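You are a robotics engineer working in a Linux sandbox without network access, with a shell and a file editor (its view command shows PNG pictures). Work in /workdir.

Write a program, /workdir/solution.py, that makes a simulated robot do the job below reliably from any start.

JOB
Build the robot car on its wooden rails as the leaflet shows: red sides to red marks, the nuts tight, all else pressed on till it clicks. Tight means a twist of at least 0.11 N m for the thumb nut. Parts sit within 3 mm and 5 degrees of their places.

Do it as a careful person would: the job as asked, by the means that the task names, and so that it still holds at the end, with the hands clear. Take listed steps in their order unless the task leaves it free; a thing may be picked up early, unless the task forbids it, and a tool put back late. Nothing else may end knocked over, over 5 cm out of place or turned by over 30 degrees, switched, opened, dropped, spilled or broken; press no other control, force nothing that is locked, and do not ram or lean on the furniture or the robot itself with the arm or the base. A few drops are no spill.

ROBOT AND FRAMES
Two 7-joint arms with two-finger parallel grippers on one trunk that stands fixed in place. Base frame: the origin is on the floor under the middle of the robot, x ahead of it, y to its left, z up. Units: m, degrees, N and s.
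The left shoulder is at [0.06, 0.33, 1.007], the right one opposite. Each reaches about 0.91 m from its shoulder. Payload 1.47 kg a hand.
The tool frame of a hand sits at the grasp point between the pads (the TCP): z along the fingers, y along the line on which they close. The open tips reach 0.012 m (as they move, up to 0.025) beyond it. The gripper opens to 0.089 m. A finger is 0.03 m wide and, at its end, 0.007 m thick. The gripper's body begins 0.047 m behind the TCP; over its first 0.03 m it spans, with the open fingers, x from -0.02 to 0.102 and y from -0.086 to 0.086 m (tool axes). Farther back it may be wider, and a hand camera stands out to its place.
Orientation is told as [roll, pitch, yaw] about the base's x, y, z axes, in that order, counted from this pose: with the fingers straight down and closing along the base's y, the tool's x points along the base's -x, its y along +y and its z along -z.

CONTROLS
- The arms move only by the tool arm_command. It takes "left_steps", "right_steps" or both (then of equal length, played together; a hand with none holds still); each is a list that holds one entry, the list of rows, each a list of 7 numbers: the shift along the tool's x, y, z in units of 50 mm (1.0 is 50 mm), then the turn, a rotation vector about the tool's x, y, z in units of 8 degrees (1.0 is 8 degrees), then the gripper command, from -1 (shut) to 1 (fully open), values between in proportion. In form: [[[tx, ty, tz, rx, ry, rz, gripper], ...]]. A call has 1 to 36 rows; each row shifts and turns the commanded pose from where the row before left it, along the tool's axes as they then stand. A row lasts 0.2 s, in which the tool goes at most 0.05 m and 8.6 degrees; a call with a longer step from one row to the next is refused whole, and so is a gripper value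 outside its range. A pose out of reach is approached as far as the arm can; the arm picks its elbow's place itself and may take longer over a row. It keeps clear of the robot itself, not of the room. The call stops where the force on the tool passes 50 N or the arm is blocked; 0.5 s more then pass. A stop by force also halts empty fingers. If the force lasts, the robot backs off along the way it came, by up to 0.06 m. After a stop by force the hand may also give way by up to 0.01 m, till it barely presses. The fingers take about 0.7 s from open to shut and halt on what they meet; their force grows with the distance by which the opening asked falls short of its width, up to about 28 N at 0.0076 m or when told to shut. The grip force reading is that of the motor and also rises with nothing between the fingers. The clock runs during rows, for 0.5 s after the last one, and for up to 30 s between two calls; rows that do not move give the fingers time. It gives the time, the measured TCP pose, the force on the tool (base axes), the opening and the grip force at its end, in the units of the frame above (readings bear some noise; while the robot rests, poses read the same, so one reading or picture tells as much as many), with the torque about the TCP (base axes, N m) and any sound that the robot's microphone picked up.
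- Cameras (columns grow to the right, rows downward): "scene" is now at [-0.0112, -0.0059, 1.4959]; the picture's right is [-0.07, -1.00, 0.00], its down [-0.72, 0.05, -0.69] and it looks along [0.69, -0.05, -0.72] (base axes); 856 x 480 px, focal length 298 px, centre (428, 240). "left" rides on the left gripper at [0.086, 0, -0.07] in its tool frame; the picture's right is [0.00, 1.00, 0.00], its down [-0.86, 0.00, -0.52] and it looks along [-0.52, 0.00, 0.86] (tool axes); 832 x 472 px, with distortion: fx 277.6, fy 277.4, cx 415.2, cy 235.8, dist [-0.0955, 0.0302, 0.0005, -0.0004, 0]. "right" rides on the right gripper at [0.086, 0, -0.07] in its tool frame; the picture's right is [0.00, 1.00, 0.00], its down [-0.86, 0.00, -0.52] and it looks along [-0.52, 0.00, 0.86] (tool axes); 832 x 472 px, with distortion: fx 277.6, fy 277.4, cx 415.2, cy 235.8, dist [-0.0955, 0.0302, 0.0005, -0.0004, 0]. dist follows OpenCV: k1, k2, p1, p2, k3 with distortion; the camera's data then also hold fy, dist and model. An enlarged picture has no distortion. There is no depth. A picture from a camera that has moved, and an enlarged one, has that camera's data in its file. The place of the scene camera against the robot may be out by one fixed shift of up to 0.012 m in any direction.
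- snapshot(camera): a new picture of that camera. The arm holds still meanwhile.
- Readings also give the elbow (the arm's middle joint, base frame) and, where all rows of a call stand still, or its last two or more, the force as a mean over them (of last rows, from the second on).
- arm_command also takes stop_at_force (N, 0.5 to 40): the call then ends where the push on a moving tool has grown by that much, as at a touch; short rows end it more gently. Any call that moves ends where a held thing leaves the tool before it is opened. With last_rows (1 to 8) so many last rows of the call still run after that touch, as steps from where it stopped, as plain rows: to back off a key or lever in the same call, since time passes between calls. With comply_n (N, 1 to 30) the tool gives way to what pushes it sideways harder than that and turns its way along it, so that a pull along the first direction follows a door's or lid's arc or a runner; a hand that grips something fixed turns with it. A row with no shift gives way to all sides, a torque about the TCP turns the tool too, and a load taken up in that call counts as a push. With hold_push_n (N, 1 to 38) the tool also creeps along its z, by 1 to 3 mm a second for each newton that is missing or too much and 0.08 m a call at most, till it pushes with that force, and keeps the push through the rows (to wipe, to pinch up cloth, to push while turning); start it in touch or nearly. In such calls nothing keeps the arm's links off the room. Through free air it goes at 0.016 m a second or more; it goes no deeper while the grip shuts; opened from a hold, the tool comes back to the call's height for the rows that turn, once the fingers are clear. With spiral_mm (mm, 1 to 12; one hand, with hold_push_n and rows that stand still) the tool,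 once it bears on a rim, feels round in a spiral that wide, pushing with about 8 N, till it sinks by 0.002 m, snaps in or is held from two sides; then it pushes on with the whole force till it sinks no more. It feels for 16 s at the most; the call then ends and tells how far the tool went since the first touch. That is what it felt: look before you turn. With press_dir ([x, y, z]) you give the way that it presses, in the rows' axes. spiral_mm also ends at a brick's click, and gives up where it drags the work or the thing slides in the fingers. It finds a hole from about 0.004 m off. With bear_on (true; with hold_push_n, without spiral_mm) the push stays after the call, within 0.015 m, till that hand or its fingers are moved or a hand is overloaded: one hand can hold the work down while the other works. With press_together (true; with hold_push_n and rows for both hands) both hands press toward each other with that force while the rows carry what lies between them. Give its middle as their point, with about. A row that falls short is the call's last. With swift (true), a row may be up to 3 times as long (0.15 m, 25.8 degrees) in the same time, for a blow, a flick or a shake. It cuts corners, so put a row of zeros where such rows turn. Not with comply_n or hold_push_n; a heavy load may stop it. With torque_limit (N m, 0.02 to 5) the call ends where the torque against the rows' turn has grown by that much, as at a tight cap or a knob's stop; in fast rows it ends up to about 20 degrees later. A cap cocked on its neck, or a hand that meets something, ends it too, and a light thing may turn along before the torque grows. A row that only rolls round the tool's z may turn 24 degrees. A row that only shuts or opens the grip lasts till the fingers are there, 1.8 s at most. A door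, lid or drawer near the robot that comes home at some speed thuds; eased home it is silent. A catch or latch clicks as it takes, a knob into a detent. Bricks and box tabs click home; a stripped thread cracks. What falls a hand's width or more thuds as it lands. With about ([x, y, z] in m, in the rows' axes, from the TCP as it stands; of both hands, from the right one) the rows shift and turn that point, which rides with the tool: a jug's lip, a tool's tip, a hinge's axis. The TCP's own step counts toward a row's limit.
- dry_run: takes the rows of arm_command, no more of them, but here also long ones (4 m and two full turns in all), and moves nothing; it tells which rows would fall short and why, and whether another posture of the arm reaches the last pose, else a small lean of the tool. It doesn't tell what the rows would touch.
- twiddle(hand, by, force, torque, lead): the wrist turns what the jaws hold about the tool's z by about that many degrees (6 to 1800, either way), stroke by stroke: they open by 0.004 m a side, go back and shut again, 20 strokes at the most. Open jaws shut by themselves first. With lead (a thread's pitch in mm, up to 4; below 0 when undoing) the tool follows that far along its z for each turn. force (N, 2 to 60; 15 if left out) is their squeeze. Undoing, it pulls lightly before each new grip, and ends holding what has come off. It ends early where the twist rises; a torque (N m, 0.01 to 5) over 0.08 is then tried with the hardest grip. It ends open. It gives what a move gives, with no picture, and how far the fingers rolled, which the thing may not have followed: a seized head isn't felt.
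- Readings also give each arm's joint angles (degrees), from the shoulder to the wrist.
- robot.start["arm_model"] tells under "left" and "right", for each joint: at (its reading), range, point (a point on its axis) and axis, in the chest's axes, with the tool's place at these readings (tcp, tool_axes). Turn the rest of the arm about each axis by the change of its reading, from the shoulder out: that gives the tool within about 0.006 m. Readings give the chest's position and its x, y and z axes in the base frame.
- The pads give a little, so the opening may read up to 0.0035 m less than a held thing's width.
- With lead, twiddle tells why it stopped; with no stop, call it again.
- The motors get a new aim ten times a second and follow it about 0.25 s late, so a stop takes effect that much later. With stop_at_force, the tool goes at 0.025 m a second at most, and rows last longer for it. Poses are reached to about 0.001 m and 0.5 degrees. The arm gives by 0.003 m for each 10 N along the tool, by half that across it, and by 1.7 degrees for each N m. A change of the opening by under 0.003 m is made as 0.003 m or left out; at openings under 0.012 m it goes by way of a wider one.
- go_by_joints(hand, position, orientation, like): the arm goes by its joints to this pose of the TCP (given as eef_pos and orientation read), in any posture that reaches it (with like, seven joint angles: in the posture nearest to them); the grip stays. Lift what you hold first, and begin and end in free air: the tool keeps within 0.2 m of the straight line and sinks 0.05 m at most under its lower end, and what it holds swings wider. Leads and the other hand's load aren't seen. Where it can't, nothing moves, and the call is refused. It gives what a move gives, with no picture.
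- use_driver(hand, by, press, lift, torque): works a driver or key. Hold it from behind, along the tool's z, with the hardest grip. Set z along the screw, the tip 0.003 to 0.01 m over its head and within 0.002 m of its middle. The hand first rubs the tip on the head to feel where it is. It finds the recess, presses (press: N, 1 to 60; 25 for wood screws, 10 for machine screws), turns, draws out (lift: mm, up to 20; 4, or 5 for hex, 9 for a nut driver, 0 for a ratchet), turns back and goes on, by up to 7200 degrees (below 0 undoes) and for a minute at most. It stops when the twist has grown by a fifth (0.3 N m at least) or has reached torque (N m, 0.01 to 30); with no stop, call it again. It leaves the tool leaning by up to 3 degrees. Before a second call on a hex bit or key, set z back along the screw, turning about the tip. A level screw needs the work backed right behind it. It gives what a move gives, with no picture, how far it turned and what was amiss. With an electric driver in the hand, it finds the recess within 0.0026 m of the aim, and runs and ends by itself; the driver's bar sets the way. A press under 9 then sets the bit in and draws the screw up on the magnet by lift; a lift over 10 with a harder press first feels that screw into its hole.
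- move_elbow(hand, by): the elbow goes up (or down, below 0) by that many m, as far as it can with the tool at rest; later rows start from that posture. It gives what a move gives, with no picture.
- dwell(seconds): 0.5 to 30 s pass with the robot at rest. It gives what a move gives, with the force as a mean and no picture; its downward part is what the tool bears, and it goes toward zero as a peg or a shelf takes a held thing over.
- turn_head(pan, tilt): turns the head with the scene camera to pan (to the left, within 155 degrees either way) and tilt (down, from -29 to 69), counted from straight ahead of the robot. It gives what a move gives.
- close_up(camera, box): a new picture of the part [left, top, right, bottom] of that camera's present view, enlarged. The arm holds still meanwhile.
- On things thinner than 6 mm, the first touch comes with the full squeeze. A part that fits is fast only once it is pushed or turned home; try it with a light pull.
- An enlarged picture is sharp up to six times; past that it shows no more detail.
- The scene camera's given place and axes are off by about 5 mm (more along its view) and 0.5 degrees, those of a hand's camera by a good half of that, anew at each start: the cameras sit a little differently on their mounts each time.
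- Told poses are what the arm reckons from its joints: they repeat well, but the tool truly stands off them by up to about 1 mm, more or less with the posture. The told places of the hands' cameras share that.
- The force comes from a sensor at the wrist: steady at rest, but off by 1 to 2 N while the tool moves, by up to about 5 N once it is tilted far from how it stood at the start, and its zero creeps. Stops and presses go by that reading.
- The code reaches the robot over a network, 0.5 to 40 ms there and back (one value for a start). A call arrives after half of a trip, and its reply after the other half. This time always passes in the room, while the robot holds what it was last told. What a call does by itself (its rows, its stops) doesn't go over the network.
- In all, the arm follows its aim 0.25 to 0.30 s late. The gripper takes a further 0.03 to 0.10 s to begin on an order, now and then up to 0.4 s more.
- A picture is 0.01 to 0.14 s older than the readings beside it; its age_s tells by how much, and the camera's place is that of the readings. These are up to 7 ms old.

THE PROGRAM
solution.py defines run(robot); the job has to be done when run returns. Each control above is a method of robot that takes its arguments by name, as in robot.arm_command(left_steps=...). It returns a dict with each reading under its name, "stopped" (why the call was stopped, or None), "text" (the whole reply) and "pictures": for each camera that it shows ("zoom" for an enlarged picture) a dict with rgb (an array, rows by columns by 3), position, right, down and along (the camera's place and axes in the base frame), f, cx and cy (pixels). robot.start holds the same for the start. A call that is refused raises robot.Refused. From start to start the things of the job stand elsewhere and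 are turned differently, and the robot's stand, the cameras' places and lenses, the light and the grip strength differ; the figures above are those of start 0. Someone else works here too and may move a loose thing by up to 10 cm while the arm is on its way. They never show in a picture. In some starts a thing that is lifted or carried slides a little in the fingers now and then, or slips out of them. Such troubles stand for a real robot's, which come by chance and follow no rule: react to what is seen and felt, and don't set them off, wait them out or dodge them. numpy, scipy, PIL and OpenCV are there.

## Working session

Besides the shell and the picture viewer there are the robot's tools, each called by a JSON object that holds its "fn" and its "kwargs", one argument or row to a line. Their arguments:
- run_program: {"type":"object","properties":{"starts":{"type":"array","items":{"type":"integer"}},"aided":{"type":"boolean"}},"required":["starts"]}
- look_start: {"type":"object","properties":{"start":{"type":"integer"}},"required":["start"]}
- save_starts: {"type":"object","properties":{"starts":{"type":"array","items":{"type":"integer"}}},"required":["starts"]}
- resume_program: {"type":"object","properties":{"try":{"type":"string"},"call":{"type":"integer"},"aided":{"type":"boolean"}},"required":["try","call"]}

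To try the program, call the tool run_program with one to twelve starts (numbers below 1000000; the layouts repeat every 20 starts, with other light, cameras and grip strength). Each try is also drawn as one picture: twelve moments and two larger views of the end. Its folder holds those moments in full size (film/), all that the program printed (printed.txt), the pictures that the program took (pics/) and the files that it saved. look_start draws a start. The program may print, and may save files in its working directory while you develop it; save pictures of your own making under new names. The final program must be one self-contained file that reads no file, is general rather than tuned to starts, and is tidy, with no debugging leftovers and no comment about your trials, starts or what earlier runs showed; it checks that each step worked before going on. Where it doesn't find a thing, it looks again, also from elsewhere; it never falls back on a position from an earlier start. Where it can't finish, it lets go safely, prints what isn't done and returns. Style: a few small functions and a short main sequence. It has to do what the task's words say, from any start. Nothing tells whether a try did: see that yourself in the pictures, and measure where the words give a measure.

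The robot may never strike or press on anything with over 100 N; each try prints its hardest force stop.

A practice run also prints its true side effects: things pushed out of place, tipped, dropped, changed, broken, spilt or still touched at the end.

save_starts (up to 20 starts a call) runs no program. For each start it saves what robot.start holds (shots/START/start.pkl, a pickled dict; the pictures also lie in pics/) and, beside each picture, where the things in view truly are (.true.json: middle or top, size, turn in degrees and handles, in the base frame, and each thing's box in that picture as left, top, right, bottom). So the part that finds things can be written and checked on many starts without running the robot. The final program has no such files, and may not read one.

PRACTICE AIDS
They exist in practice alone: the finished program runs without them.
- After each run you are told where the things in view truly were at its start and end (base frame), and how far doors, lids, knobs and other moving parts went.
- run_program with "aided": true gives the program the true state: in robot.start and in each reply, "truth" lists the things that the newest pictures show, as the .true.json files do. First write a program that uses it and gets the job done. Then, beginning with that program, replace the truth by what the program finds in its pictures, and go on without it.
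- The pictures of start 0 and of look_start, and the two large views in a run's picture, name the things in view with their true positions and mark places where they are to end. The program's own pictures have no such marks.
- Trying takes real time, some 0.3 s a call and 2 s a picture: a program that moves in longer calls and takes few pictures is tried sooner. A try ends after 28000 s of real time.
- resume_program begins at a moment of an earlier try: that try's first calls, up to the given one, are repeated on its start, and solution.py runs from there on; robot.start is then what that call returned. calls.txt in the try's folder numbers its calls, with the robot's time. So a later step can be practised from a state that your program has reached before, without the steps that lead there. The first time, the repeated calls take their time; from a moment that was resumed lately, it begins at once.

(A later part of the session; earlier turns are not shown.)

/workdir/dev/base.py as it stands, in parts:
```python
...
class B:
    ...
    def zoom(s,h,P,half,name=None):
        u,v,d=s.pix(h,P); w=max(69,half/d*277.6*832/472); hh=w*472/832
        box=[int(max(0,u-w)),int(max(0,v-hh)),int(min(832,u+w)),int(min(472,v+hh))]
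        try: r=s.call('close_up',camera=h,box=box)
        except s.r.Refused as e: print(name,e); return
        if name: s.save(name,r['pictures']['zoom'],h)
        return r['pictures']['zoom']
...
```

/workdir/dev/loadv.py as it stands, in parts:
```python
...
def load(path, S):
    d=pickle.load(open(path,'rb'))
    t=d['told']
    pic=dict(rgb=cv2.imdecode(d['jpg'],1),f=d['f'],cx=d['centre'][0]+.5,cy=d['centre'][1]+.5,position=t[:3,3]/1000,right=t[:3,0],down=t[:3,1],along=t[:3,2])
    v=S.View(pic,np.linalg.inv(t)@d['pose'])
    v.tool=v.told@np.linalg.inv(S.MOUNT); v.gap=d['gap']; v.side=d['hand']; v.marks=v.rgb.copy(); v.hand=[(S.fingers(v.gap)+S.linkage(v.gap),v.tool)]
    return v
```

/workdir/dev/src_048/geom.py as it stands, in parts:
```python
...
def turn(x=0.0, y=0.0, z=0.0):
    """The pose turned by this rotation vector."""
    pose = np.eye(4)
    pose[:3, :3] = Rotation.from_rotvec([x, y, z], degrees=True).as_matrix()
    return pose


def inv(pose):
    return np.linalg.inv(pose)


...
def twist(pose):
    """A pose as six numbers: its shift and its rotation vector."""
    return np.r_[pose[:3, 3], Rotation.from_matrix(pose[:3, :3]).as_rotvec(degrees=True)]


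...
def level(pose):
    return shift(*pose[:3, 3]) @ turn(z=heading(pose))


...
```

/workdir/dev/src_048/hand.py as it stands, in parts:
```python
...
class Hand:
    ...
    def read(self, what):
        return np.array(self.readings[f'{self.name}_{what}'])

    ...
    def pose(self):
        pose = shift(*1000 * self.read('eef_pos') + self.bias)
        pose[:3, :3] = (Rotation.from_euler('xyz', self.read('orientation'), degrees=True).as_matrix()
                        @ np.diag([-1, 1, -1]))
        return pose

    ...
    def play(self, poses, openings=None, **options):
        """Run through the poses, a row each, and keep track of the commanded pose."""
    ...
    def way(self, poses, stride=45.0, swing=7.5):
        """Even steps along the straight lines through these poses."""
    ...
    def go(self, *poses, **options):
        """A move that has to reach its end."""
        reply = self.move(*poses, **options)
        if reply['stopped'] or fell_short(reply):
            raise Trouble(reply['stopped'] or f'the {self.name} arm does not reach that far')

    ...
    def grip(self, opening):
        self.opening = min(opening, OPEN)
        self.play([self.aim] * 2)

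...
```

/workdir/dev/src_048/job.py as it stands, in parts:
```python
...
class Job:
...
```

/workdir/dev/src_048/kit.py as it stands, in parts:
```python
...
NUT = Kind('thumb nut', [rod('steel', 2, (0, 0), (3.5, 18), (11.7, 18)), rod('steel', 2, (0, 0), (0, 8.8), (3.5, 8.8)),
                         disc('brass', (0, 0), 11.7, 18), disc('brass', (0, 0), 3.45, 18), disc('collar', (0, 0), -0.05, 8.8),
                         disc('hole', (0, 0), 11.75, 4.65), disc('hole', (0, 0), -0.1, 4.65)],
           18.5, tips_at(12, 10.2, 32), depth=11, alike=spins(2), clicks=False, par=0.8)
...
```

```bash
cd /workdir; ls -t dev | head -20; grep -n "close_up\|snapshot" runs/052_start116/calls.txt | awk -F'[: ]' '{printf "%s@%s ",$2,$3}' | cut -c1-2600
```

```text
ends_052.png
ends_048.png
knurl.py
x_yaws.py
x_retight.py
phases.py
src_048
final_048.py
mix.py
sheet.py
final_046.py
src_045
drift.py
slips.py
x_post.py
src_041
nuts.py
x_bear.py
t_nominal.py
t_case.py
6@8.4 8@10.0 13@17.4 15@19.1 17@20.9 18@21.0 20@25.9 23@30.3 24@30.3 26@33.8 28@35.6 31@41.1 36@49.5 38@52.1 47@63.9 49@66.9 50@66.9 52@70.2 54@72.0 57@77.3 62@85.7 64@88.5 72@100.0 74@103.0 75@103.1 77@108.0 79@109.7 82@114.6 87@123.4 89@126.2 99@141.9 100@142.0 103@147.6 105@149.6 108@154.2 113@163.0 115@165.8 125@181.7 126@181.8 128@184.9 130@186.7 133@191.8 142@204.1 143@204.1 144@206.1 145@206.2 147@209.9 149@211.7 152@216.0 157@224.6 159@227.4 170@246.2 171@246.2 174@250.6 176@252.3 179@257.6 184@266.3 186@269.1 197@286.8 198@286.9 201@292.3 203@294.3 206@306.8 211@316.2 213@318.9 226@340.9 227@341.0 230@347.0 232@348.8 235@354.5 240@362.7 242@364.6 250@376.9 252@380.0 253@380.1 255@385.6 257@387.3 260@391.7 265@399.7 267@401.5 275@414.0 277@417.0 278@417.1 280@422.6 282@424.4 285@429.3 290@436.9 292@438.9 300@451.2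 302@453.9 303@454.0 305@459.4 307@461.2 310@465.8 315@473.7 317@475.8 325@488.2 327@491.1 328@491.1 330@494.4 332@496.4 335@501.8 340@510.8 349@523.1 351@525.9 352@526.0 354@530.8 356@532.8 359@538.5 364@547.7 366@549.6 596@876.5 598@879.9 599@879.9 601@892.4 603@894.2 606@898.6 611@907.6 613@909.7 780@1184.0 782@1187.4 783@1187.5 785@1194.9 787@1196.7 790@1202.2 795@1211.9 797@1214.0 973@1500.0 977@1508.2 978@1508.3 980@1528.0 982@1529.8 985@1535.1 990@1543.8 992@1546.0 1159@1817.7 1161@1820.6 1162@1820.6 1164@1825.1 1166@1826.9 1169@1832.4 1174@1841.9 1176@1844.0 1186@1860.2 1187@1860.2 1190@1867.2 1192@1869.0 1195@1874.7 1200@1883.8 1214@1907.5 1215@1907.6 1218@1912.9 1220@1914.7 1223@1923.0 1228@1930.6 1230@1934.1 1246@1966.7 1247@1966.7 1250@1972.5 1252@1974.5 1255@1982.4 1260@1990.1 1262@1993.5 
```

```bash
cd /workdir && python3 - <<'E'
import json,glob,numpy as np
for run in ('052_start116','052_start118','048_start113'):
    print(run)
    L=[l.split() for l in open(f'runs/{run}/calls.txt')]
    import itertools
    G=[(k,list(g)) for k,g in itertools.groupby(L,key=lambda l:l[3])]
    starts=[int(g[0][0]) for k,g in G if k=='arm_command' and len(g)>40]
    pics=sorted(int(f.split('/')[-1].split('_')[0]) for f in glob.glob(f'runs/{run}/pics/*zoom.json'))
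    for s in starts:
        before=[p for p in pics if p<s][-6:]
        out=[]
        for p in before:
            j=json.load(open(f'runs/{run}/pics/{p:03d}_zoom.json'))
            r=j['right']; out.append(f"{p}:{[round(1000*x) for x in j['position']]} yaw {np.degrees(np.arctan2(r[1],r[0]))+90:.0f}")
        print(' ',s,' | '.join(out))
E
cat dev/x_retight.py; cat build.py | head -40
```

```text
052_start116
  379 360:[709, -101, 993] yaw 0 | 368:[707, -100, 989] yaw 0 | 370:[638, 174, 1136] yaw -0 | 371:[638, -287, 1135] yaw 0 | 374:[750, 274, 992] yaw 0 | 376:[791, 193, 993] yaw -0
  621 397:[638, -287, 1135] yaw 0 | 399:[675, -361, 993] yaw 0 | 401:[715, -279, 992] yaw -0 | 404:[732, -330, 918] yaw -16 | 409:[835, -19, 985] yaw 0 | 412:[834, -18, 974] yaw -1
  806 653:[637, -286, 1135] yaw -0 | 656:[675, -400, 992] yaw 0 | 658:[714, -330, 992] yaw 0 | 661:[732, -368, 918] yaw 3 | 666:[833, -96, 985] yaw -1 | 668:[834, -96, 974] yaw -1
  1000 843:[637, -288, 1135] yaw 0 | 845:[723, -401, 993] yaw -0 | 847:[763, -330, 992] yaw -0 | 850:[782, -369, 917] yaw 2 | 855:[706, -12, 984] yaw -0 | 857:[705, -11, 972] yaw -1
052_start118
  355 334:[708, -100, 994] yaw 0 | 344:[707, -100, 989] yaw -0 | 346:[637, 175, 1136] yaw -0 | 347:[639, -285, 1136] yaw 0 | 349:[750, 275, 992] yaw 0 | 351:[792, 194, 992] yaw 0
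  547 373:[640, -284, 1136] yaw 0 | 375:[674, -360, 991] yaw -0 | 377:[715, -280, 992] yaw -0 | 380:[732, -316, 917] yaw 7 | 385:[835, -17, 984] yaw 0 | 387:[833, -16, 972] yaw -0
  732 577:[638, -284, 1137] yaw -0 | 579:[724, -360, 991] yaw 0 | 581:[765, -280, 991] yaw 0 | 584:[782, -320, 918] yaw 0 | 589:[833, -93, 985] yaw -0 | 591:[833, -93, 973] yaw -0
  918 767:[638, -286, 1136] yaw 0 | 769:[672, -400, 991] yaw 0 | 771:[714, -331, 992] yaw -0 | 774:[732, -372, 917] yaw -3 | 779:[706, -11, 984] yaw -0 | 781:[702, -10, 973] yaw -1
048_start113
  378 360:[708, -100, 992] yaw 0 | 369:[707, -100, 990] yaw 0 | 371:[637, 174, 1136] yaw -0 | 372:[638, -286, 1135] yaw 0 | 374:[749, 272, 991] yaw -0 | 376:[791, 193, 991] yaw 0
  566 397:[638, -286, 1135] yaw -0 | 399:[676, -360, 991] yaw 0 | 401:[715, -282, 991] yaw -0 | 404:[732, -319, 918] yaw 3 | 410:[834, -18, 984] yaw 0 | 412:[835, -17, 973] yaw 0
  753 598:[637, -286, 1134] yaw -0 | 600:[725, -361, 990] yaw 0 | 602:[765, -280, 991] yaw 0 | 605:[769, -349, 916] yaw -53 | 610:[834, -94, 985] yaw -0 | 612:[834, -94, 972] yaw -0
  939 790:[638, -286, 1135] yaw -0 | 792:[676, -400, 990] yaw 0 | 794:[714, -331, 991] yaw 0 | 797:[732, -374, 918] yaw -6 | 802:[706, -12, 984] yaw 0 | 804:[706, -11, 973] yaw -1
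def run(robot):
    start = dict(robot.start); print([k for k in start if not k.startswith(('left', 'right'))])
    start.update({k: v for k, v in robot.dwell(seconds=0.5).items() if k != 'pictures'})
    start['pictures'] = {n: {} for n in ('left', 'right')}; start['arm_model'] = {n: {} for n in ('left', 'right')}
    class R:
        Refused = robot.Refused
        def __getattr__(self, n): return getattr(robot, n)
    r = R(); r.start = start
    job = Job(r); hand = min(job.hands, key=lambda h: h.pose[2, 3]); hand.opening = 0
    grasp = max(NUT.grasps[:2], key=lambda g: (hand.pose @ inv(g))[2, 2]); stud = level(hand.pose @ inv(grasp))
    print(hand.name, hand.gap, twist(hand.pose @ inv(grasp)))
    def yaw():
        t = robot.snapshot(camera=hand.name).get('truth') or []
        print([{k: v for k, v in x.items() if 'box' not in k and 'size' not in k} for x in t if 'nut' in str(x) and '0.829' in str(x)])
    yaw()
    arc = [stud @ turn(z=k) @ grasp for k in range(104, -1, -4)]
    calls = [[p] for p in arc[1:]]
    for n in range(3):
        t = job.stroke(hand, arc, calls); yaw(); t = t - job.stroke(hand, arc, calls, NUT.width + 8)
        print('twist', np.round(t, 3).tolist())
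    job.let_go(hand, UP); yaw()
import sys,re
final='final' in sys.argv
names=['geom','see','find','hunt','kit','hand','plan','job']
extra=[a for a in sys.argv[1:] if a!='final']
src=''.join(open(f'src/{n}.py').read() for n in names)
if final: src=''.join(l for l in src.splitlines(True) if not l.rstrip().endswith('# dev'))
else: src+='\n\n'+open('src/dev.py').read()+''.join('\n\n'+open(e).read() for e in extra)
open('solution.py','w').write(src)
compile(src,'solution.py','exec')
```

```bash
cd /workdir && python3 - <<'E'
L=[l.split() for l in open('runs/052_start116/calls.txt')]
t={int(l[0]):float(l[1]) for l in L}
print([round(t[i]-t[i-1],1) for i in range(798,974)])
E
sed -n 966,975p runs/052_start116/calls.txt
sed -e 's/arc = \[stud @ turn(z=k) @ grasp for k in range(104, -1, -4)\]/arc = [stud @ turn(z=k) @ grasp for k in range(96, -1, -4)]/' dev/x_retight.py > dev/x_retight2.py && python3 build.py dev/x_retight2.py && tail -22 solution.py | head -30
```

```text
[1.3, 2.3, 1.4, 1.2, 1.2, 1.5, 0.0, 0.0, 1.4, 1.3, 1.0, 3.2, 1.1, 3.3, 1.7, 2.6, 1.1, 3.4, 1.1, 2.6, 1.1, 3.4, 1.1, 2.6, 1.1, 3.4, 1.3, 2.6, 1.3, 3.5, 1.1, 2.6, 1.1, 3.4, 1.1, 2.6, 1.1, 3.4, 1.1, 2.6, 1.1, 3.4, 1.1, 2.6, 1.1, 3.4, 1.1, 2.6, 1.1, 3.3, 1.2, 2.6, 1.1, 3.3, 1.4, 2.6, 1.1, 3.3, 1.2, 2.5, 1.2, 3.4, 1.4, 2.5, 1.2, 3.3, 1.2, 2.5, 1.2, 3.3, 1.2, 2.5, 1.2, 3.3, 1.2, 2.6, 1.1, 3.3, 1.2, 2.5, 1.2, 3.3, 1.2, 2.5, 1.2, 3.3, 2.0, 2.6, 1.1, 3.3, 1.2, 2.6, 1.1, 3.3, 1.2, 2.5, 1.2, 3.3, 1.2, 2.5, 1.2, 0.7, 0.8, 0.7, 0.8, 0.7, 0.7, 0.8, 0.7, 0.8, 1.5, 0.7, 0.8, 0.7, 0.9, 0.7, 0.7, 0.9, 0.7, 0.8, 0.7, 0.7, 0.8, 0.7, 0.8, 0.7, 0.8, 0.7, 0.7, 1.9, 2.6, 1.0, 0.7, 0.7, 0.8, 0.8, 0.8, 0.7, 0.9, 0.7, 0.8, 0.9, 0.9, 0.7, 0.7, 0.8, 0.9, 0.9, 0.9, 0.8, 0.9, 0.8, 0.7, 0.8, 0.7, 0.8, 0.7, 0.7, 0.8, 0.7, 1.0, 2.5, 1.2, 6.2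, 1.6, 2.5, 1.2, 6.1, 1.2, 2.5, 1.2, 6.1, 0.8, 1.1, 2.0, 0.0]
966 1486.3 s arm_command
967 1488.8 s arm_command
968 1490.0 s arm_command
969 1496.1 s arm_command
970 1496.9 s arm_command
971 1498.0 s arm_command
972 1500.0 s arm_command
973 1500.0 s close_up
974 1503.3 s arm_command
975 1506.7 s go_by_joints

def run(robot):
    start = dict(robot.start); print([k for k in start if not k.startswith(('left', 'right'))])
    start.update({k: v for k, v in robot.dwell(seconds=0.5).items() if k != 'pictures'})
    start['pictures'] = {n: {} for n in ('left', 'right')}; start['arm_model'] = {n: {} for n in ('left', 'right')}
    class R:
        Refused = robot.Refused
        def __getattr__(self, n): return getattr(robot, n)
    r = R(); r.start = start
    job = Job(r); hand = min(job.hands, key=lambda h: h.pose[2, 3]); hand.opening = 0
    grasp = max(NUT.grasps[:2], key=lambda g: (hand.pose @ inv(g))[2, 2]); stud = level(hand.pose @ inv(grasp))
    print(hand.name, hand.gap, twist(hand.pose @ inv(grasp)))
    def yaw():
        t = robot.snapshot(camera=hand.name).get('truth') or []
        print([{k: v for k, v in x.items() if 'box' not in k and 'size' not in k} for x in t if 'nut' in str(x) and '0.829' in str(x)])
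    yaw()
    arc = [stud @ turn(z=k) @ grasp for k in range(96, -1, -4)]
    calls = [[p] for p in arc[1:]]
    for n in range(3):
        t = job.stroke(hand, arc, calls); yaw(); t = t - job.stroke(hand, arc, calls, NUT.width + 8)
        print('twist', np.round(t, 3).tolist())
    job.let_go(hand, UP); yaw()
```

{"fn": "resume_program", "kwargs": {
  "try": "052_start116",
  "call": 969,
  "aided": true
}}

```text
start 116: the program ran to its end; ended at 1651 s after 171 calls; force stops 0; side effects: none; picture: runs/053_start116/film.png
truly, at the start (base frame, m): gear motor middle [0.607, 0.085, 0.762], turned 177.0 degrees; gear motor middle [0.606, -0.195, 0.762], turned 3.0 degrees; long spacer middle [0.712, 0.08, 0.769], turned -90.0 degrees; long spacer middle [0.712, -0.19, 0.769], turned -90.0 degrees; long spacer middle [0.712, 0.13, 0.769], turned -90.0 degrees; long spacer middle [0.712, -0.24, 0.769], turned -90.0 degrees; upper deck middle [0.774, 0.235, 0.77], turned -90.0 degrees; motor strap middle [0.587, 0.15, 0.763], turned -90.0 degrees; motor strap middle [0.587, -0.26, 0.763], turned -90.0 degrees; green power pack middle [0.652, -0.27, 0.765], turned -90.0 degrees; motor driver unit middle [0.652, 0.16, 0.764], turned -90.0 degrees; headlight bar middle [0.586, -0.355, 0.764], turned -90.0 degrees; thumb nut middle [0.747, -0.32, 0.757], turned -90.0 degrees; thumb nut middle [0.747, -0.37, 0.757], turned -90.0 degrees; thumb nut middle [0.697, -0.32, 0.757], turned -90.0 degrees; thumb nut middle [0.697, -0.37, 0.757], turned -90.0 degrees
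truly, at the end (base frame, m): gear motor middle [0.755, -0.015, 0.795], turned -122.0 degrees; gear motor middle [0.755, -0.095, 0.795], turned -59.0 degrees; long spacer middle [0.671, -0.01, 0.802], turned -88.0 degrees; long spacer middle [0.671, -0.1, 0.802], turned -63.0 degrees; long spacer middle [0.799, -0.017, 0.802], turned -89.0 degrees; long spacer middle [0.799, -0.093, 0.802], turned -97.0 degrees; upper deck middle [0.735, -0.055, 0.827], turned -90.0 degrees; motor strap middle [0.757, -0.02, 0.798], turned -90.0 degrees; motor strap middle [0.757, -0.09, 0.798], turned -90.0 degrees; green power pack middle [0.701, -0.055, 0.799], turned -90.0 degrees; motor driver unit middle [0.666, -0.054, 0.799], turned -90.0 degrees; headlight bar middle [0.634, -0.054, 0.798], turned -90.0 degrees; thumb nut middle [0.747, -0.32, 0.757], turned -90.0 degrees; thumb nut middle [0.672, -0.009, 0.829], turned 6.0 degrees; thumb nut middle [0.799, -0.017, 0.829], turned -120.0 degrees; thumb nut middle [0.799, -0.093, 0.829], turned -141.0 degrees
['stopped', 'text', 'clock', 'chest position', 'chest axes', 'head pan, tilt', 'truth', 'pictures', 'arm_model']
right 18.700000000000003 [670.89 -11.41 821.24  -0.37  -0.22 -27.76]
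[{'name': 'thumb nut', 'centre': [0.672, -0.01, 0.829], 'yaw': 84.0, 'tilt': 0, 'foot_top_z': [0.823, 0.835]}, {'name': 'thumb nut', 'centre': [0.8, -0.018, 0.829], 'yaw': -120.0, 'tilt': 0, 'foot_top_z': [0.823, 0.835]}, {'name': 'thumb nut', 'centre': [0.799, -0.094, 0.829], 'yaw': -142.0, 'tilt': 0, 'foot_top_z': [0.823, 0.835]}]
[{'name': 'thumb nut', 'centre': [0.8, -0.018, 0.829], 'yaw': -120.0, 'tilt': 1, 'foot_top_z': [0.823, 0.836]}, {'name': 'thumb nut', 'centre': [0.799, -0.094, 0.829], 'yaw': -142.0, 'tilt': 1, 'foot_top_z': [0.823, 0.835]}]
twist [0.23, 0.19, 0.2, 0.11, 0.02, 0.02, 0.08, 0.06, 0.16, 0.13, 0.18, 0.12, 0.11, -0.01, 0.01, 0.11, 0.14, 0.21, 0.12, 0.12, 0.11, 0.02, 0.09, 0.11]
[{'name': 'thumb nut', 'centre': [0.799, -0.094, 0.829], 'yaw': -142.0, 'tilt': 1, 'foot_top_z': [0.823, 0.835]}]
twist [0.07, 0.04, 0.08, 0.1, 0.06, 0.11, 0.05, 0.09, 0.08, 0.11, 0.09, 0.18, 0.16, 0.17, 0.12, 0.02, 0.06, 0.01, 0.14, 0.18, 0.2, 0.11, 0.03, 0.14]
[{'name': 'thumb nut', 'centre': [0.799, -0.094, 0.829], 'yaw': -142.0, 'tilt': 0, 'foot_top_z': [0.823, 0.835]}]
twist [0.06, 0.07, 0.1, 0.05, 0.11, 0.1, 0.1, 0.06, 0.09, 0.01, 0.07, 0.1, 0.09, 0.24, 0.16, 0.06, 0.09, 0.0, 0.03, 0.07, 0.22, 0.19, 0.17, 0.09]
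[{'name': 'thumb nut', 'centre': [0.672, -0.009, 0.829], 'yaw': 6.0, 'tilt': 0, 'foot_top_z': [0.823, 0.835]}, {'name': 'thumb nut', 'centre': [0.799, -0.017, 0.829], 'yaw': -120.0, 'tilt': 0, 'foot_top_z': [0.823, 0.835]}, {'name': 'thumb nut', 'centre': [0.799, -0.093, 0.829], 'yaw': -141.0, 'tilt': 0, 'foot_top_z': [0.823, 0.835]}]
```

```bash
cd /workdir && sed -n 651,812p solution.py
```

```text
class Trouble(Exception):
    """A step that did not work."""


class GiveUp(Exception):
    """The job can't go on."""


def fell_short(reply):
    return any('out of reach' in key for key in reply)


class Hand:
    """One arm with its gripper and camera."""

    def __init__(self, robot, name, readings):
        self.robot, self.name, self.readings = robot, name, readings
        self.side = 1 if name == 'left' else -1
        self.lens, self.model = robot.start['pictures'][name], robot.start['arm_model'][name]
        self.shoulder = np.array([60, 330 * self.side, 1007])
        self.opening = OPEN
        self.part = None  # the kind of part that it holds
        self.held, self.refuge = None, None  # that part's pose in the tool frame, and where it can be left
        self.clicks = 0
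        self.posture = None  # its joint angles at the lookout
        self.correction = np.eye(4)  # from the told camera to the true one
        self.bias = np.zeros(3)  # of the TCP's reading against the steadier place of the camera
        self.aim, self.looks = self.pose, 0  # the commanded pose, and how many pictures bear it out

    def call(self, control, **arguments):
        try:
            return getattr(self.robot, control)(**arguments)
        except self.robot.Refused as refusal:
            DEV.log('REFUSED', control, refusal)  # dev
            raise Trouble(str(refusal)) from refusal

    def read(self, what):
        return np.array(self.readings[f'{self.name}_{what}'])

    @property
    def pose(self):
        pose = shift(*1000 * self.read('eef_pos') + self.bias)
        pose[:3, :3] = (Rotation.from_euler('xyz', self.read('orientation'), degrees=True).as_matrix()
                        @ np.diag([-1, 1, -1]))
        return pose

    @property
    def gap(self):
        return 1000 * float(self.read('finger_gap'))

    @property
    def holding(self):
        return self.read('grip_force') > 8 and self.gap > self.opening + 3

    def rows(self, poses, openings=None):
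        """The rows that lead from the commanded pose through these poses."""
        steps = [twist(inv(a) @ b) for a, b in zip([self.aim, *poses], poses)]
        return [[*map(float, six[:3] / 50), *map(float, six[3:] / 8), float(2 * opening / OPEN - 1)]
                for six, opening in zip(steps, openings or itertools.repeat(self.opening))]

    def play(self, poses, openings=None, **options):
        """Run through the poses, a row each, and keep track of the commanded pose."""
        for first in range(0, len(poses), 36):
            way = [self.aim, *poses[first:first + 36]]
            rows = self.rows(way[1:], openings and openings[first:])
            reply = self.call('arm_command', **{self.name + '_steps': [rows]}, **options)
            self.readings.update(reply)
            DEV.reply(self, reply, options)  # dev
            self.aim = way[-1]
            self.clicks += any(sound in str(reply.get('heard')) for sound in ('snap', 'click'))
            if 'lies on the row' in str(reply['stopped']):
                fine = [a @ untwist(k / 20 * twist(inv(a) @ b)) for a, b in zip(way, way[1:]) for k in range(21)]
                self.aim = min(fine, key=lambda pose: np.linalg.norm(twist(inv(pose) @ self.pose)))
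            elif reply['stopped'] or fell_short(reply) or 'hold_push_n' in options:
                self.aim, self.looks = self.pose, 0
            if self.part and 'left the tool' in str(reply['stopped']):
                raise Trouble('the part has slipped out of the fingers')
            if reply['stopped'] or fell_short(reply):
                self.looks = 0
                break
        return reply

    def way(self, poses, stride=45.0, swing=7.5):
        """Even steps along the straight lines through these poses."""
        way = []
        for start, end in zip([self.aim, *poses], poses):
            six = twist(inv(start) @ end)
            count = int(np.ceil(max(np.linalg.norm(six[:3]) / stride, np.linalg.norm(six[3:]) / swing)))
            way += [start @ untwist(six * (k + 1) / count) for k in range(count)]
        return way

    def move(self, *poses, stride=45.0, settle=0, **options):
        if np.linalg.norm((poses[-1] - self.aim)[:3, 3]) > 100:
            self.looks = 0
        return self.play(self.way(poses, stride) + [poses[-1]] * settle or [self.aim], **options)

    def go(self, *poses, **options):
        """A move that has to reach its end."""
        reply = self.move(*poses, **options)
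        if reply['stopped'] or fell_short(reply):
            raise Trouble(reply['stopped'] or f'the {self.name} arm does not reach that far')

    def reaches(self, poses):
        reply = self.call('dry_run', **{self.name + '_steps': [self.rows(poses)]})
        if 'every row is in reach' not in reply['text']: DEV.log('   dry', reply['text'][:300])  # dev
        return 'every row is in reach' in reply['text']

    def press(self, way, force, poses=None, **options):
        """Push with this force along a way in the base frame."""
        way = [float(v) for v in self.aim[:3, :3].T @ unit(np.array(way, float))]
        self.play(poses or [self.aim] * 6, hold_push_n=force, press_dir=way, **options)

    def grip(self, opening):
        self.opening = min(opening, OPEN)
        self.play([self.aim] * 2)

    def look(self, centre, radius):
        """An enlarged picture that shows this much about a point."""
        x, y, depth = place(inv(self.aim @ MOUNT @ self.correction), centre)
        lens, spread = self.lens, (x * x + y * y) / depth ** 2
        scale = lens['f'] * (1 + lens['dist'][0] * spread + lens['dist'][1] * spread ** 2) / depth
        size = np.array(lens['rgb'].shape[1::-1])
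        half = np.clip(radius * lens['f'] / depth / size[1], 1 / 12, 1 / 2) * size
        middle = np.clip([lens['cx'] + x * scale, lens['cy'] + y * scale], half, size - half)
        reply = self.call('close_up', camera=self.name, box=[int(v) for v in (*middle - half, *middle + half)])
        view = View(reply['pictures']['zoom'], self.correction)
        view.tool = view.told @ inv(MOUNT)
        view.hand = [(fingers(self.gap) + linkage(self.gap), view.tool)]
        self.looks += 1
        DEV.drift = twist(inv(self.aim) @ view.tool)  # dev
        self.bias += (view.tool - self.pose)[:3, 3] / min(self.looks, 3)
        self.aim = self.aim @ untwist(twist(inv(self.aim) @ view.tool) / min(self.looks, 3))
        DEV.view(self, view)  # dev
        return view

    def turn_round(self):
        """Roll the wrist, the way its last joint allows, till the camera is on the far side."""
        sense = np.sign(np.dot(self.model['axis'][6], self.model['tool_axes'][2]))
        angle, joint = twist(inv(self.aim) @ leaning(0))[5], self.read('joint angles')[6]
        angle = min((angle - 360, angle, angle + 360), key=lambda a: abs(joint + sense * a))
        self.play([self.aim @ turn(z=angle * k / 12) for k in range(1, 13)])

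    def unwind(self):
        """Take up the first posture again. A far lean can flip the wrist over, which costs it much reach."""
        self.posture = self.posture or self.read('joint angles').tolist()
        if abs(self.read('joint angles') - self.posture).max() > 75:
            DEV.log('UNWIND', self.name, self.read('joint angles'), self.posture)  # dev
            self.call('go_by_joints', hand=self.name, position=self.read('eef_pos').tolist(),
                      orientation=self.read('orientation').tolist(), like=self.posture)
            self.readings.update(self.call('dwell', seconds=1))
            self.aim, self.looks = self.pose, 0
            DEV.log('  unwound', self.read('joint angles'), DEV.tool(self.pose))  # dev

    def calibrate(self):
        """Find where the camera truly sits, from its picture of the fingers."""
        for opening, slack in (60, 4), (24, 0.5):
            self.grip(opening)
            view = self.look(place(self.aim, [0, 0, 8]), 27)
            seen, found = fit(view, fingers(self.gap), view.tool, [slack] * 3 + [0.15] * 3,
                              [(linkage(self.gap), view.tool)])
```

```bash
cd /workdir && cat > dev/x_retight3.py <<'E'
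def run(robot):
    start = dict(robot.start)
    print(start['text'][:900])
    start.update({k: v for k, v in robot.dwell(seconds=0.5).items() if k != 'pictures'})
    start['pictures'] = {n: {} for n in ('left', 'right')}; start['arm_model'] = {n: {} for n in ('left', 'right')}
    class R:
        Refused = robot.Refused
        def __getattr__(self, n): return getattr(robot, n)
    r = R(); r.start = start
    job = Job(r); hand = min(job.hands, key=lambda h: h.pose[2, 3]); hand.opening = 0
    grasp = max(NUT.grasps[:2], key=lambda g: (hand.pose @ inv(g))[2, 2]); stud = level(hand.pose @ inv(grasp))
    def state(tag):
        t = robot.snapshot(camera=hand.name).get('truth') or []
        y = [(x['yaw'], x['tilt'], x['centre']) for x in t if x['name'] == 'thumb nut' and abs(x['centre'][0] - .672) < .01 and abs(x['centre'][1] + .01) < .01]
        print(tag, y, 'gap', round(hand.gap, 1), 'at', np.round(twist(hand.pose @ inv(grasp)), 1).tolist(), 'F', hand.read('wrist_force').tolist(), 'T', hand.read('wrist_torque').tolist(), 'J', np.round(hand.read('joint angles')).tolist())
    state('start')
    hand.grip(NUT.width + 8); state('open')
    stud[:3, 3] = [671.5, -10.5, 823.3]
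    arc = [stud @ turn(z=k) @ grasp for k in range(112, -1, -4)]
    hand.go(arc[-1]); state('at nominal')
    for n in range(4):
        hand.grip(NUT.width + 8)
        hand.play(hand.way(arc[::-4], swing=17) + [arc[0]] * 2, swift=True); state('back')
        hand.aim = hand.pose
        hand.play([arc[0]] * 2, [hand.opening, 0]); hand.opening = 0; state('shut')
        for k in range(0, 28, 7):
            hand.play(arc[k + 1:k + 8]); state(f' turned {4 * k + 28}')
        hand.grip(NUT.width + 8); state('open')
E
python3 build.py dev/x_retight3.py
```

```text
(no output)
```

{"fn": "resume_program", "kwargs": {
  "try": "052_start116",
  "call": 969,
  "aided": true
}}

```text
start 116: the program ran to its end; ended at 1558 s after 66 calls; force stops 0; side effects: none; picture: runs/054_start116/film.png
truly, at the start (base frame, m): gear motor middle [0.607, 0.085, 0.762], turned 177.0 degrees; gear motor middle [0.606, -0.195, 0.762], turned 3.0 degrees; long spacer middle [0.712, 0.08, 0.769], turned -90.0 degrees; long spacer middle [0.712, -0.19, 0.769], turned -90.0 degrees; long spacer middle [0.712, 0.13, 0.769], turned -90.0 degrees; long spacer middle [0.712, -0.24, 0.769], turned -90.0 degrees; upper deck middle [0.774, 0.235, 0.77], turned -90.0 degrees; motor strap middle [0.587, 0.15, 0.763], turned -90.0 degrees; motor strap middle [0.587, -0.26, 0.763], turned -90.0 degrees; green power pack middle [0.652, -0.27, 0.765], turned -90.0 degrees; motor driver unit middle [0.652, 0.16, 0.764], turned -90.0 degrees; headlight bar middle [0.586, -0.355, 0.764], turned -90.0 degrees; thumb nut middle [0.747, -0.32, 0.757], turned -90.0 degrees; thumb nut middle [0.747, -0.37, 0.757], turned -90.0 degrees; thumb nut middle [0.697, -0.32,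 0.757], turned -90.0 degrees; thumb nut middle [0.697, -0.37, 0.757], turned -90.0 degrees
truly, at the end (base frame, m): gear motor middle [0.755, -0.015, 0.795], turned -132.0 degrees; long spacer middle [0.671, -0.01, 0.802], turned -88.0 degrees; long spacer middle [0.799, -0.017, 0.802], turned -89.0 degrees; upper deck middle [0.735, -0.056, 0.827], turned -90.0 degrees; motor strap middle [0.758, -0.02, 0.798], turned -90.0 degrees; motor driver unit middle [0.666, -0.055, 0.799], turned -90.0 degrees; headlight bar middle [0.634, -0.054, 0.798], turned -90.0 degrees; thumb nut middle [0.747, -0.32, 0.757], turned -90.0 degrees; thumb nut middle [0.672, -0.01, 0.829], turned 84.0 degrees; thumb nut middle [0.8, -0.017, 0.829], turned -120.0 degrees; thumb nut middle [0.799, -0.093, 0.829], turned -142.0 degrees; grey receiver unit middle [0.613, 0.24, 0.761], turned -90.0 degrees; stub aerial middle [0.818, -0.345, 0.795], turned -90.0 degrees; car wheel middle [0.808, 0.094, 0.782], turned 0.0 degrees; car wheel middle [0.808, -0.204, 0.782], turned -180.0 degrees; car chassis middle [0.718, -0.055, 0.799], turned -90.0 degrees
 gap 26.9 at [670.9, -10.1, 823.3, 0.0, -0.3, 84.3] F [0.7, 0.4, 0.0] T [-0.03, 0.11, 0.05] J [5.0, 41.0, 18.0, 88.0, 39.0, 41.0, -95.0]
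shut [(84.0, 0, [0.672, -0.01, 0.829])] gap 18.7 at [671.8, -10.5, 823.2, 0.0, -0.3, 84.3] F [0.4, 0.2, 0.6] T [-0.06, 0.1, 0.09] J [5.0, 42.0, 18.0, 88.0, 39.0, 42.0, -94.0]
 turned 28 [(84.0, 0, [0.672, -0.01, 0.829])] gap 18.7 at [671.3, -10.0, 822.9, 0.0, -0.4, 56.7] F [0.7, 2.0, 0.0] T [0.0, -0.13, 0.04] J [11.0, 34.0, 17.0, 102.0, 49.0, 15.0, -79.0]
 turned 56 [(84.0, 0, [0.672, -0.01, 0.829])] gap 18.7 at [670.7, -10.5, 822.3, -0.2, 0.3, 28.6] F [-1.0, 1.9, -0.4] T [-0.02, -0.03, 0.16] J [39.0, 34.0, -7.0, 107.0, 48.0, 0.0, -42.0]
 turned 84 [(84.0, 0, [0.672, -0.01, 0.829])] gap 18.7 at [671.1, -11.4, 822.1, -0.3, 0.4, 0.5] F [-2.0, -1.8, -2.4] T [-0.07, 0.04, 0.12] J [78.0, 51.0, -52.0, 103.0, 44.0, 13.0, 8.0]
 turned 112 [(84.0, 0, [0.672, -0.01, 0.83])] gap 18.7 at [672.1, -12.1, 822.7, -0.4, 0.1, -27.2] F [1.3, -3.0, -1.7] T [-0.08, -0.04, 0.21] J [85.0, 70.0, -71.0, 89.0, 39.0, 40.0, 47.0]
open [(84.0, 0, [0.672, -0.01, 0.829])] gap 26.9 at [672.1, -12.1, 822.6, -0.5, 0.1, -27.2] F [-0.6, -0.1, 0.8] T [0.04, 0.0, 0.05] J [85.0, 71.0, -71.0, 89.0, 39.0, 40.0, 47.0]
back [(84.0, 0, [0.672, -0.01, 0.829])] gap 26.9 at [671.3, -10.5, 823.4, 0.0, -0.1, 84.4] F [0.5, 0.1, 0.1] T [0.0, 0.08, 0.05] J [6.0, 41.0, 17.0, 88.0, 40.0, 42.0, -95.0]
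shut [(85.0, 0, [0.671, -0.01, 0.829])] gap 18.7 at [671.4, -10.7, 823.1, -0.3, 0.3, 84.4] F [1.4, 0.0, 0.1] T [-0.03, 0.02, 0.04] J [6.0, 41.0, 16.0, 88.0, 39.0, 42.0, -94.0]
 turned 28 [(84.0, 0, [0.672, -0.01, 0.829])] gap 18.7 at [671.8, -9.6, 822.8, 0.0, 0.0, 56.5] F [1.6, 1.7, -0.1] T [0.05, -0.05, 0.13] J [13.0, 34.0, 15.0, 102.0, 50.0, 16.0, -78.0]
 turned 56 [(84.0, 0, [0.672, -0.01, 0.829])] gap 18.7 at [671.1, -10.5, 823.0, -0.0, 0.1, 28.5] F [-0.7, -0.5, -1.3] T [0.05, -0.05, 0.11] J [39.0, 34.0, -7.0, 107.0, 48.0, -0.0, -42.0]
 turned 84 [(84.0, 1, [0.672, -0.01, 0.83])] gap 18.7 at [671.4, -11.4, 823.4, -0.2, -0.0, 0.4] F [0.9, -2.6, -1.2] T [-0.08, -0.01, 0.12] J [78.0, 51.0, -52.0, 103.0, 44.0, 12.0, 8.0]
 turned 112 [(84.0, 0, [0.672, -0.01, 0.83])] gap 18.7 at [670.6, -11.3, 823.8, -0.4, 0.1, -27.3] F [-0.4, -3.2, 0.2] T [-0.07, 0.03, 0.24] J [85.0, 70.0, -71.0, 89.0, 39.0, 40.0, 47.0]
open [(84.0, 0, [0.672, -0.01, 0.829])] gap 26.9 at [671.0, -9.9, 823.1, -0.3, -0.0, -27.7] F [-0.5, -0.1, 0.6] T [0.05, 0.0, 0.05] J [85.0, 71.0, -71.0, 89.0, 39.0, 41.0, 48.0]
```

```bash
cd /workdir && head -c 2600 runs/054_start116/printed.txt; cat > dev/x_retight4.py <<'E'
def run(robot):
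    start = dict(robot.start)
    start.update({k: v for k, v in robot.dwell(seconds=0.5).items() if k != 'pictures'})
    start['pictures'] = {n: {} for n in ('left', 'right')}; start['arm_model'] = {n: {} for n in ('left', 'right')}
    class R:
        Refused = robot.Refused
        def __getattr__(self, n): return getattr(robot, n)
    r = R(); r.start = start
    job = Job(r); hand = min(job.hands, key=lambda h: h.pose[2, 3]); hand.opening = 0
    grasp = max(NUT.grasps[:2], key=lambda g: (hand.pose @ inv(g))[2, 2]); stud = level(hand.pose @ inv(grasp))
    def yaw():
        t = robot.snapshot(camera=hand.name).get('truth') or []
        y = [x['yaw'] for x in t if x['name'] == 'thumb nut' and abs(x['centre'][0] - .672) < .01 and abs(x['centre'][1] + .01) < .01]
        return int(y[0]) if y else None
    hand.grip(NUT.width + 8)
    stud[:3, 3] = [671.5, -10.5, 823.0]
    arc = [stud @ turn(z=k) @ grasp for k in range(112, 47, -4)]
    hand.go(stud @ grasp); hand.play(hand.way([stud @ turn(z=k) @ grasp for k in (16, 32, 48)]))
    for name, a, n in ('undo', arc[::-1], 3), ('do', arc, 5):
        for _ in range(n):
            hand.grip(NUT.width + 8)
            hand.go(a[8], a[0]); hand.grip(NUT.width + 8); zero = hand.read('wrist_torque')[2]
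            hand.grip(0); hand.grip(0); out = []
            for k in range(1, 17, 2):
                hand.play([a[k]]); hand.play([a[k + 1]]); out.append((round(float(hand.read('wrist_torque')[2] - zero), 2), yaw()))
            print(name, ' '.join(f'{t}@{y}' for t, y in out))
E
python3 build.py dev/x_retight4.py
```

```text
clock: 1496.1
left_eef_pos: [0.5826, 0.1748, 1.0387]
left_orientation: [0.3, 22.2, -179.9]
left_wrist_force: [-0.5, 1.0, 0.2]
left_wrist_torque: [-0.15, -0.07, -0.05]
left_finger_gap: 0.0377
left_grip_force: 0.0
left_joint angles: [26.3, -2.5, -7.5, 115.3, -9.8, 46.4, 24.2]
left_elbow: [0.098, 0.319, 1.3021]
right_eef_pos: [0.6661, -0.0086, 0.8523]
right_orientation: [0.4, 40.2, 152.5]
right_wrist_force: [0.5, -1.4, -1.2]
right_wrist_torque: [0.06, -0.01, 0.24]
right_finger_gap: 0.0187
right_grip_force: 27.7
right_joint angles: [85.1, 71.1, -71.1, 88.9, 39.3, 40.6, 47.9]
right_elbow: [0.1341, -0.0531, 1.086]
right joints allow a turn about the tool's z of: [140.0, -270.0]
chest position: [0.0002, -0.0001, 1.0069]
chest axes: [[1.0, 0.0, -0.0001], [0.0, 1.0, 0.0], [0.0001, 0.0, 1.0]]
head pan, tilt: [-10.7, 49.0]
start [(84.0, 0, [0.672, -0.01, 0.829])] gap 18.7 at [670.9, -11.4, 821.2, -0.4, -0.2, -27.8] F [1.3, -1.4, -0.6] T [0.04, -0.07, 0.23] J [85.0, 71.0, -71.0, 89.0, 39.0, 40.0, 48.0]
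open [(84.0, 0, [0.672, -0.01, 0.829])] gap 26.9 at [671.2, -10.4, 822.2, 0.1, -0.1, -28.3] F [-0.6, -0.3, 0.9] T [0.08, 0.01, 0.07] J [85.0, 71.0, -71.0, 89.0, 40.0, 41.0, 48.0]
at nominal [(84.0, 0, [0.672, -0.01, 0.829])] gap 26.9 at [671.1, -9.5, 824.0, 0.1, 0.4, -28.3] F [-0.6, -0.1, 0.4] T [0.04, -0.02, 0.05] J [85.0, 71.0, -71.0, 88.0, 39.0, 42.0, 48.0]
back [(84.0, 0, [0.672, -0.01, 0.829])] gap 26.9 at [671.2, -9.8, 824.1, 0.5, -0.3, 83.6] F [0.7, 0.3, 0.2] T [-0.03, 0.1, 0.05] J [9.0, 41.0, 13.0, 88.0, 43.0, 43.0, -96.0]
shut [(85.0, 0, [0.671, -0.01, 0.829])] gap 18.7 at [670.9, -10.5, 823.9, 0.2, 0.2, 84.2] F [0.0, 0.2, 0.7] T [-0.02, 0.11, 0.11] J [9.0, 41.0, 13.0, 88.0, 43.0, 44.0, -96.0]
 turned 28 [(84.0, 0, [0.672, -0.01, 0.829])] gap 18.7 at [671.4, -10.2, 823.7, 0.0, 0.0, 56.5] F [0.5, 1.9, 0.3] T [-0.06, -0.08, 0.12] J [16.0, 34.0, 12.0, 102.0, 53.0, 17.0, -80.0]
 turned 56 [(84.0, 0, [0.672, -0.01, 0.829])] gap 18.7 at [671.0, -10.3, 823.1, -0.3, 0.0, 28.7] F [-2.4, 1.7, 0.1] T [0.04, 0.0, 0.12] J [40.0, 34.0, -8.0, 106.0, 51.0, 0.0, -44.0]
 turned 84 [(84.0, 0, [0.672, -0.01, 0.829])] gap 18.7 at [671.0, -10.8, 822.4, -0.5, -0.0, 0.5] F [-1.7, 0.2, -2.4] T [-0.02, 0.05, 0.14] J [79.0, 52.0, -53.0, 103.0, 46.0, 13.0, 7.0]
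 turned 112 [(84.0, 0, [0.672, -0.01, 0.829])] gap 18.7 at [671.7, -11.3, 823.0, -0.3, -0.2, -27.3] F [-0.1, -2.7, -1.7] T [-0.03, 0.04, 0.24] J [85.0, 71.0, -71.0, 89.0, 40.0, 40.0, 47.0]
open [(84.0, 0, [0.672, -0.01, 0.829])] gap 26.9 at [670.9, -9.8, 824.0, -0.2, 0.1, -27.5] F [-0.2, 0.1, 0.9] T [0.04, 0.06, 0.01] J [85.0, 71
```

{"fn": "resume_program", "kwargs": {
  "try": "052_start116",
  "call": 969,
  "aided": true
}}

```text
start 116: the program ran to its end; ended at 1665 s after 236 calls; force stops 0; side effects: rv nut is still touched; picture: runs/055_start116/film.png
truly, at the start (base frame, m): gear motor middle [0.607, 0.085, 0.762], turned 177.0 degrees; gear motor middle [0.606, -0.195, 0.762], turned 3.0 degrees; long spacer middle [0.712, 0.08, 0.769], turned -90.0 degrees; long spacer middle [0.712, -0.19, 0.769], turned -90.0 degrees; long spacer middle [0.712, 0.13, 0.769], turned -90.0 degrees; long spacer middle [0.712, -0.24, 0.769], turned -90.0 degrees; upper deck middle [0.774, 0.235, 0.77], turned -90.0 degrees; motor strap middle [0.587, 0.15, 0.763], turned -90.0 degrees; motor strap middle [0.587, -0.26, 0.763], turned -90.0 degrees; green power pack middle [0.652, -0.27, 0.765], turned -90.0 degrees; motor driver unit middle [0.652, 0.16, 0.764], turned -90.0 degrees; headlight bar middle [0.586, -0.355, 0.764], turned -90.0 degrees; thumb nut middle [0.747, -0.32, 0.757], turned -90.0 degrees; thumb nut middle [0.747, -0.37, 0.757], turned -90.0 degrees; thumb nut middle [0.697, -0.32, 0.757], turned -90.0 degrees; thumb nut middle [0.697, -0.37, 0.757], turned -90.0 degrees
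truly, at the end (base frame, m): gear motor middle [0.755, -0.016, 0.796], turned -88.0 degrees; long spacer middle [0.671, -0.01, 0.803], turned -88.0 degrees; long spacer middle [0.799, -0.018, 0.803], turned -89.0 degrees; upper deck middle [0.735, -0.056, 0.828], turned -90.0 degrees; motor strap middle [0.757, -0.02, 0.798], turned -90.0 degrees; motor driver unit middle [0.666, -0.055, 0.8], turned -90.0 degrees; headlight bar middle [0.634, -0.055, 0.798], turned -90.0 degrees; thumb nut middle [0.747, -0.32, 0.757], turned -90.0 degrees; thumb nut middle [0.671, -0.01, 0.83], turned 88.0 degrees; thumb nut middle [0.799, -0.018, 0.83], turned -120.0 degrees; thumb nut middle [0.799, -0.094, 0.829], turned -142.0 degrees; grey receiver unit middle [0.613, 0.24, 0.761], turned -90.0 degrees; stub aerial middle [0.818, -0.345, 0.795], turned -90.0 degrees; car wheel middle [0.808, 0.093, 0.782], turned 0.0 degrees; car wheel middle [0.808, -0.204, 0.782], turned -180.0 degrees; car chassis middle [0.718, -0.055, 0.8], turned -90.0 degrees
undo -0.13@84 -0.06@84 -0.21@85 -0.16@85 -0.09@85 0.02@85 -0.18@86 -0.08@86
undo -0.08@86 0.04@86 -0.15@86 -0.17@87 -0.06@87 0.02@87 -0.03@87 -0.05@87
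undo -0.14@87 -0.06@87 -0.06@88 -0.21@88 -0.11@88 -0.01@88 -0.18@88 -0.1@89
do 0.06@89 0.18@88 -0.02@88 -0.06@88 -0.01@88 0.13@88 0.04@88 -0.01@88
do 0.07@88 0.14@88 0.07@88 0.01@88 0.01@88 0.16@88 0.08@88 -0.07@88
do 0.07@88 0.18@88 0.12@88 0.02@88 -0.01@88 0.13@88 0.15@88 0.03@88
do 0.06@88 0.17@88 0.12@88 0.01@88 0.08@88 0.19@88 0.11@88 0.0@88
do 0.06@88 0.15@88 0.08@88 0.0@88 0.03@88 0.15@88 0.07@88 0.0@88
```

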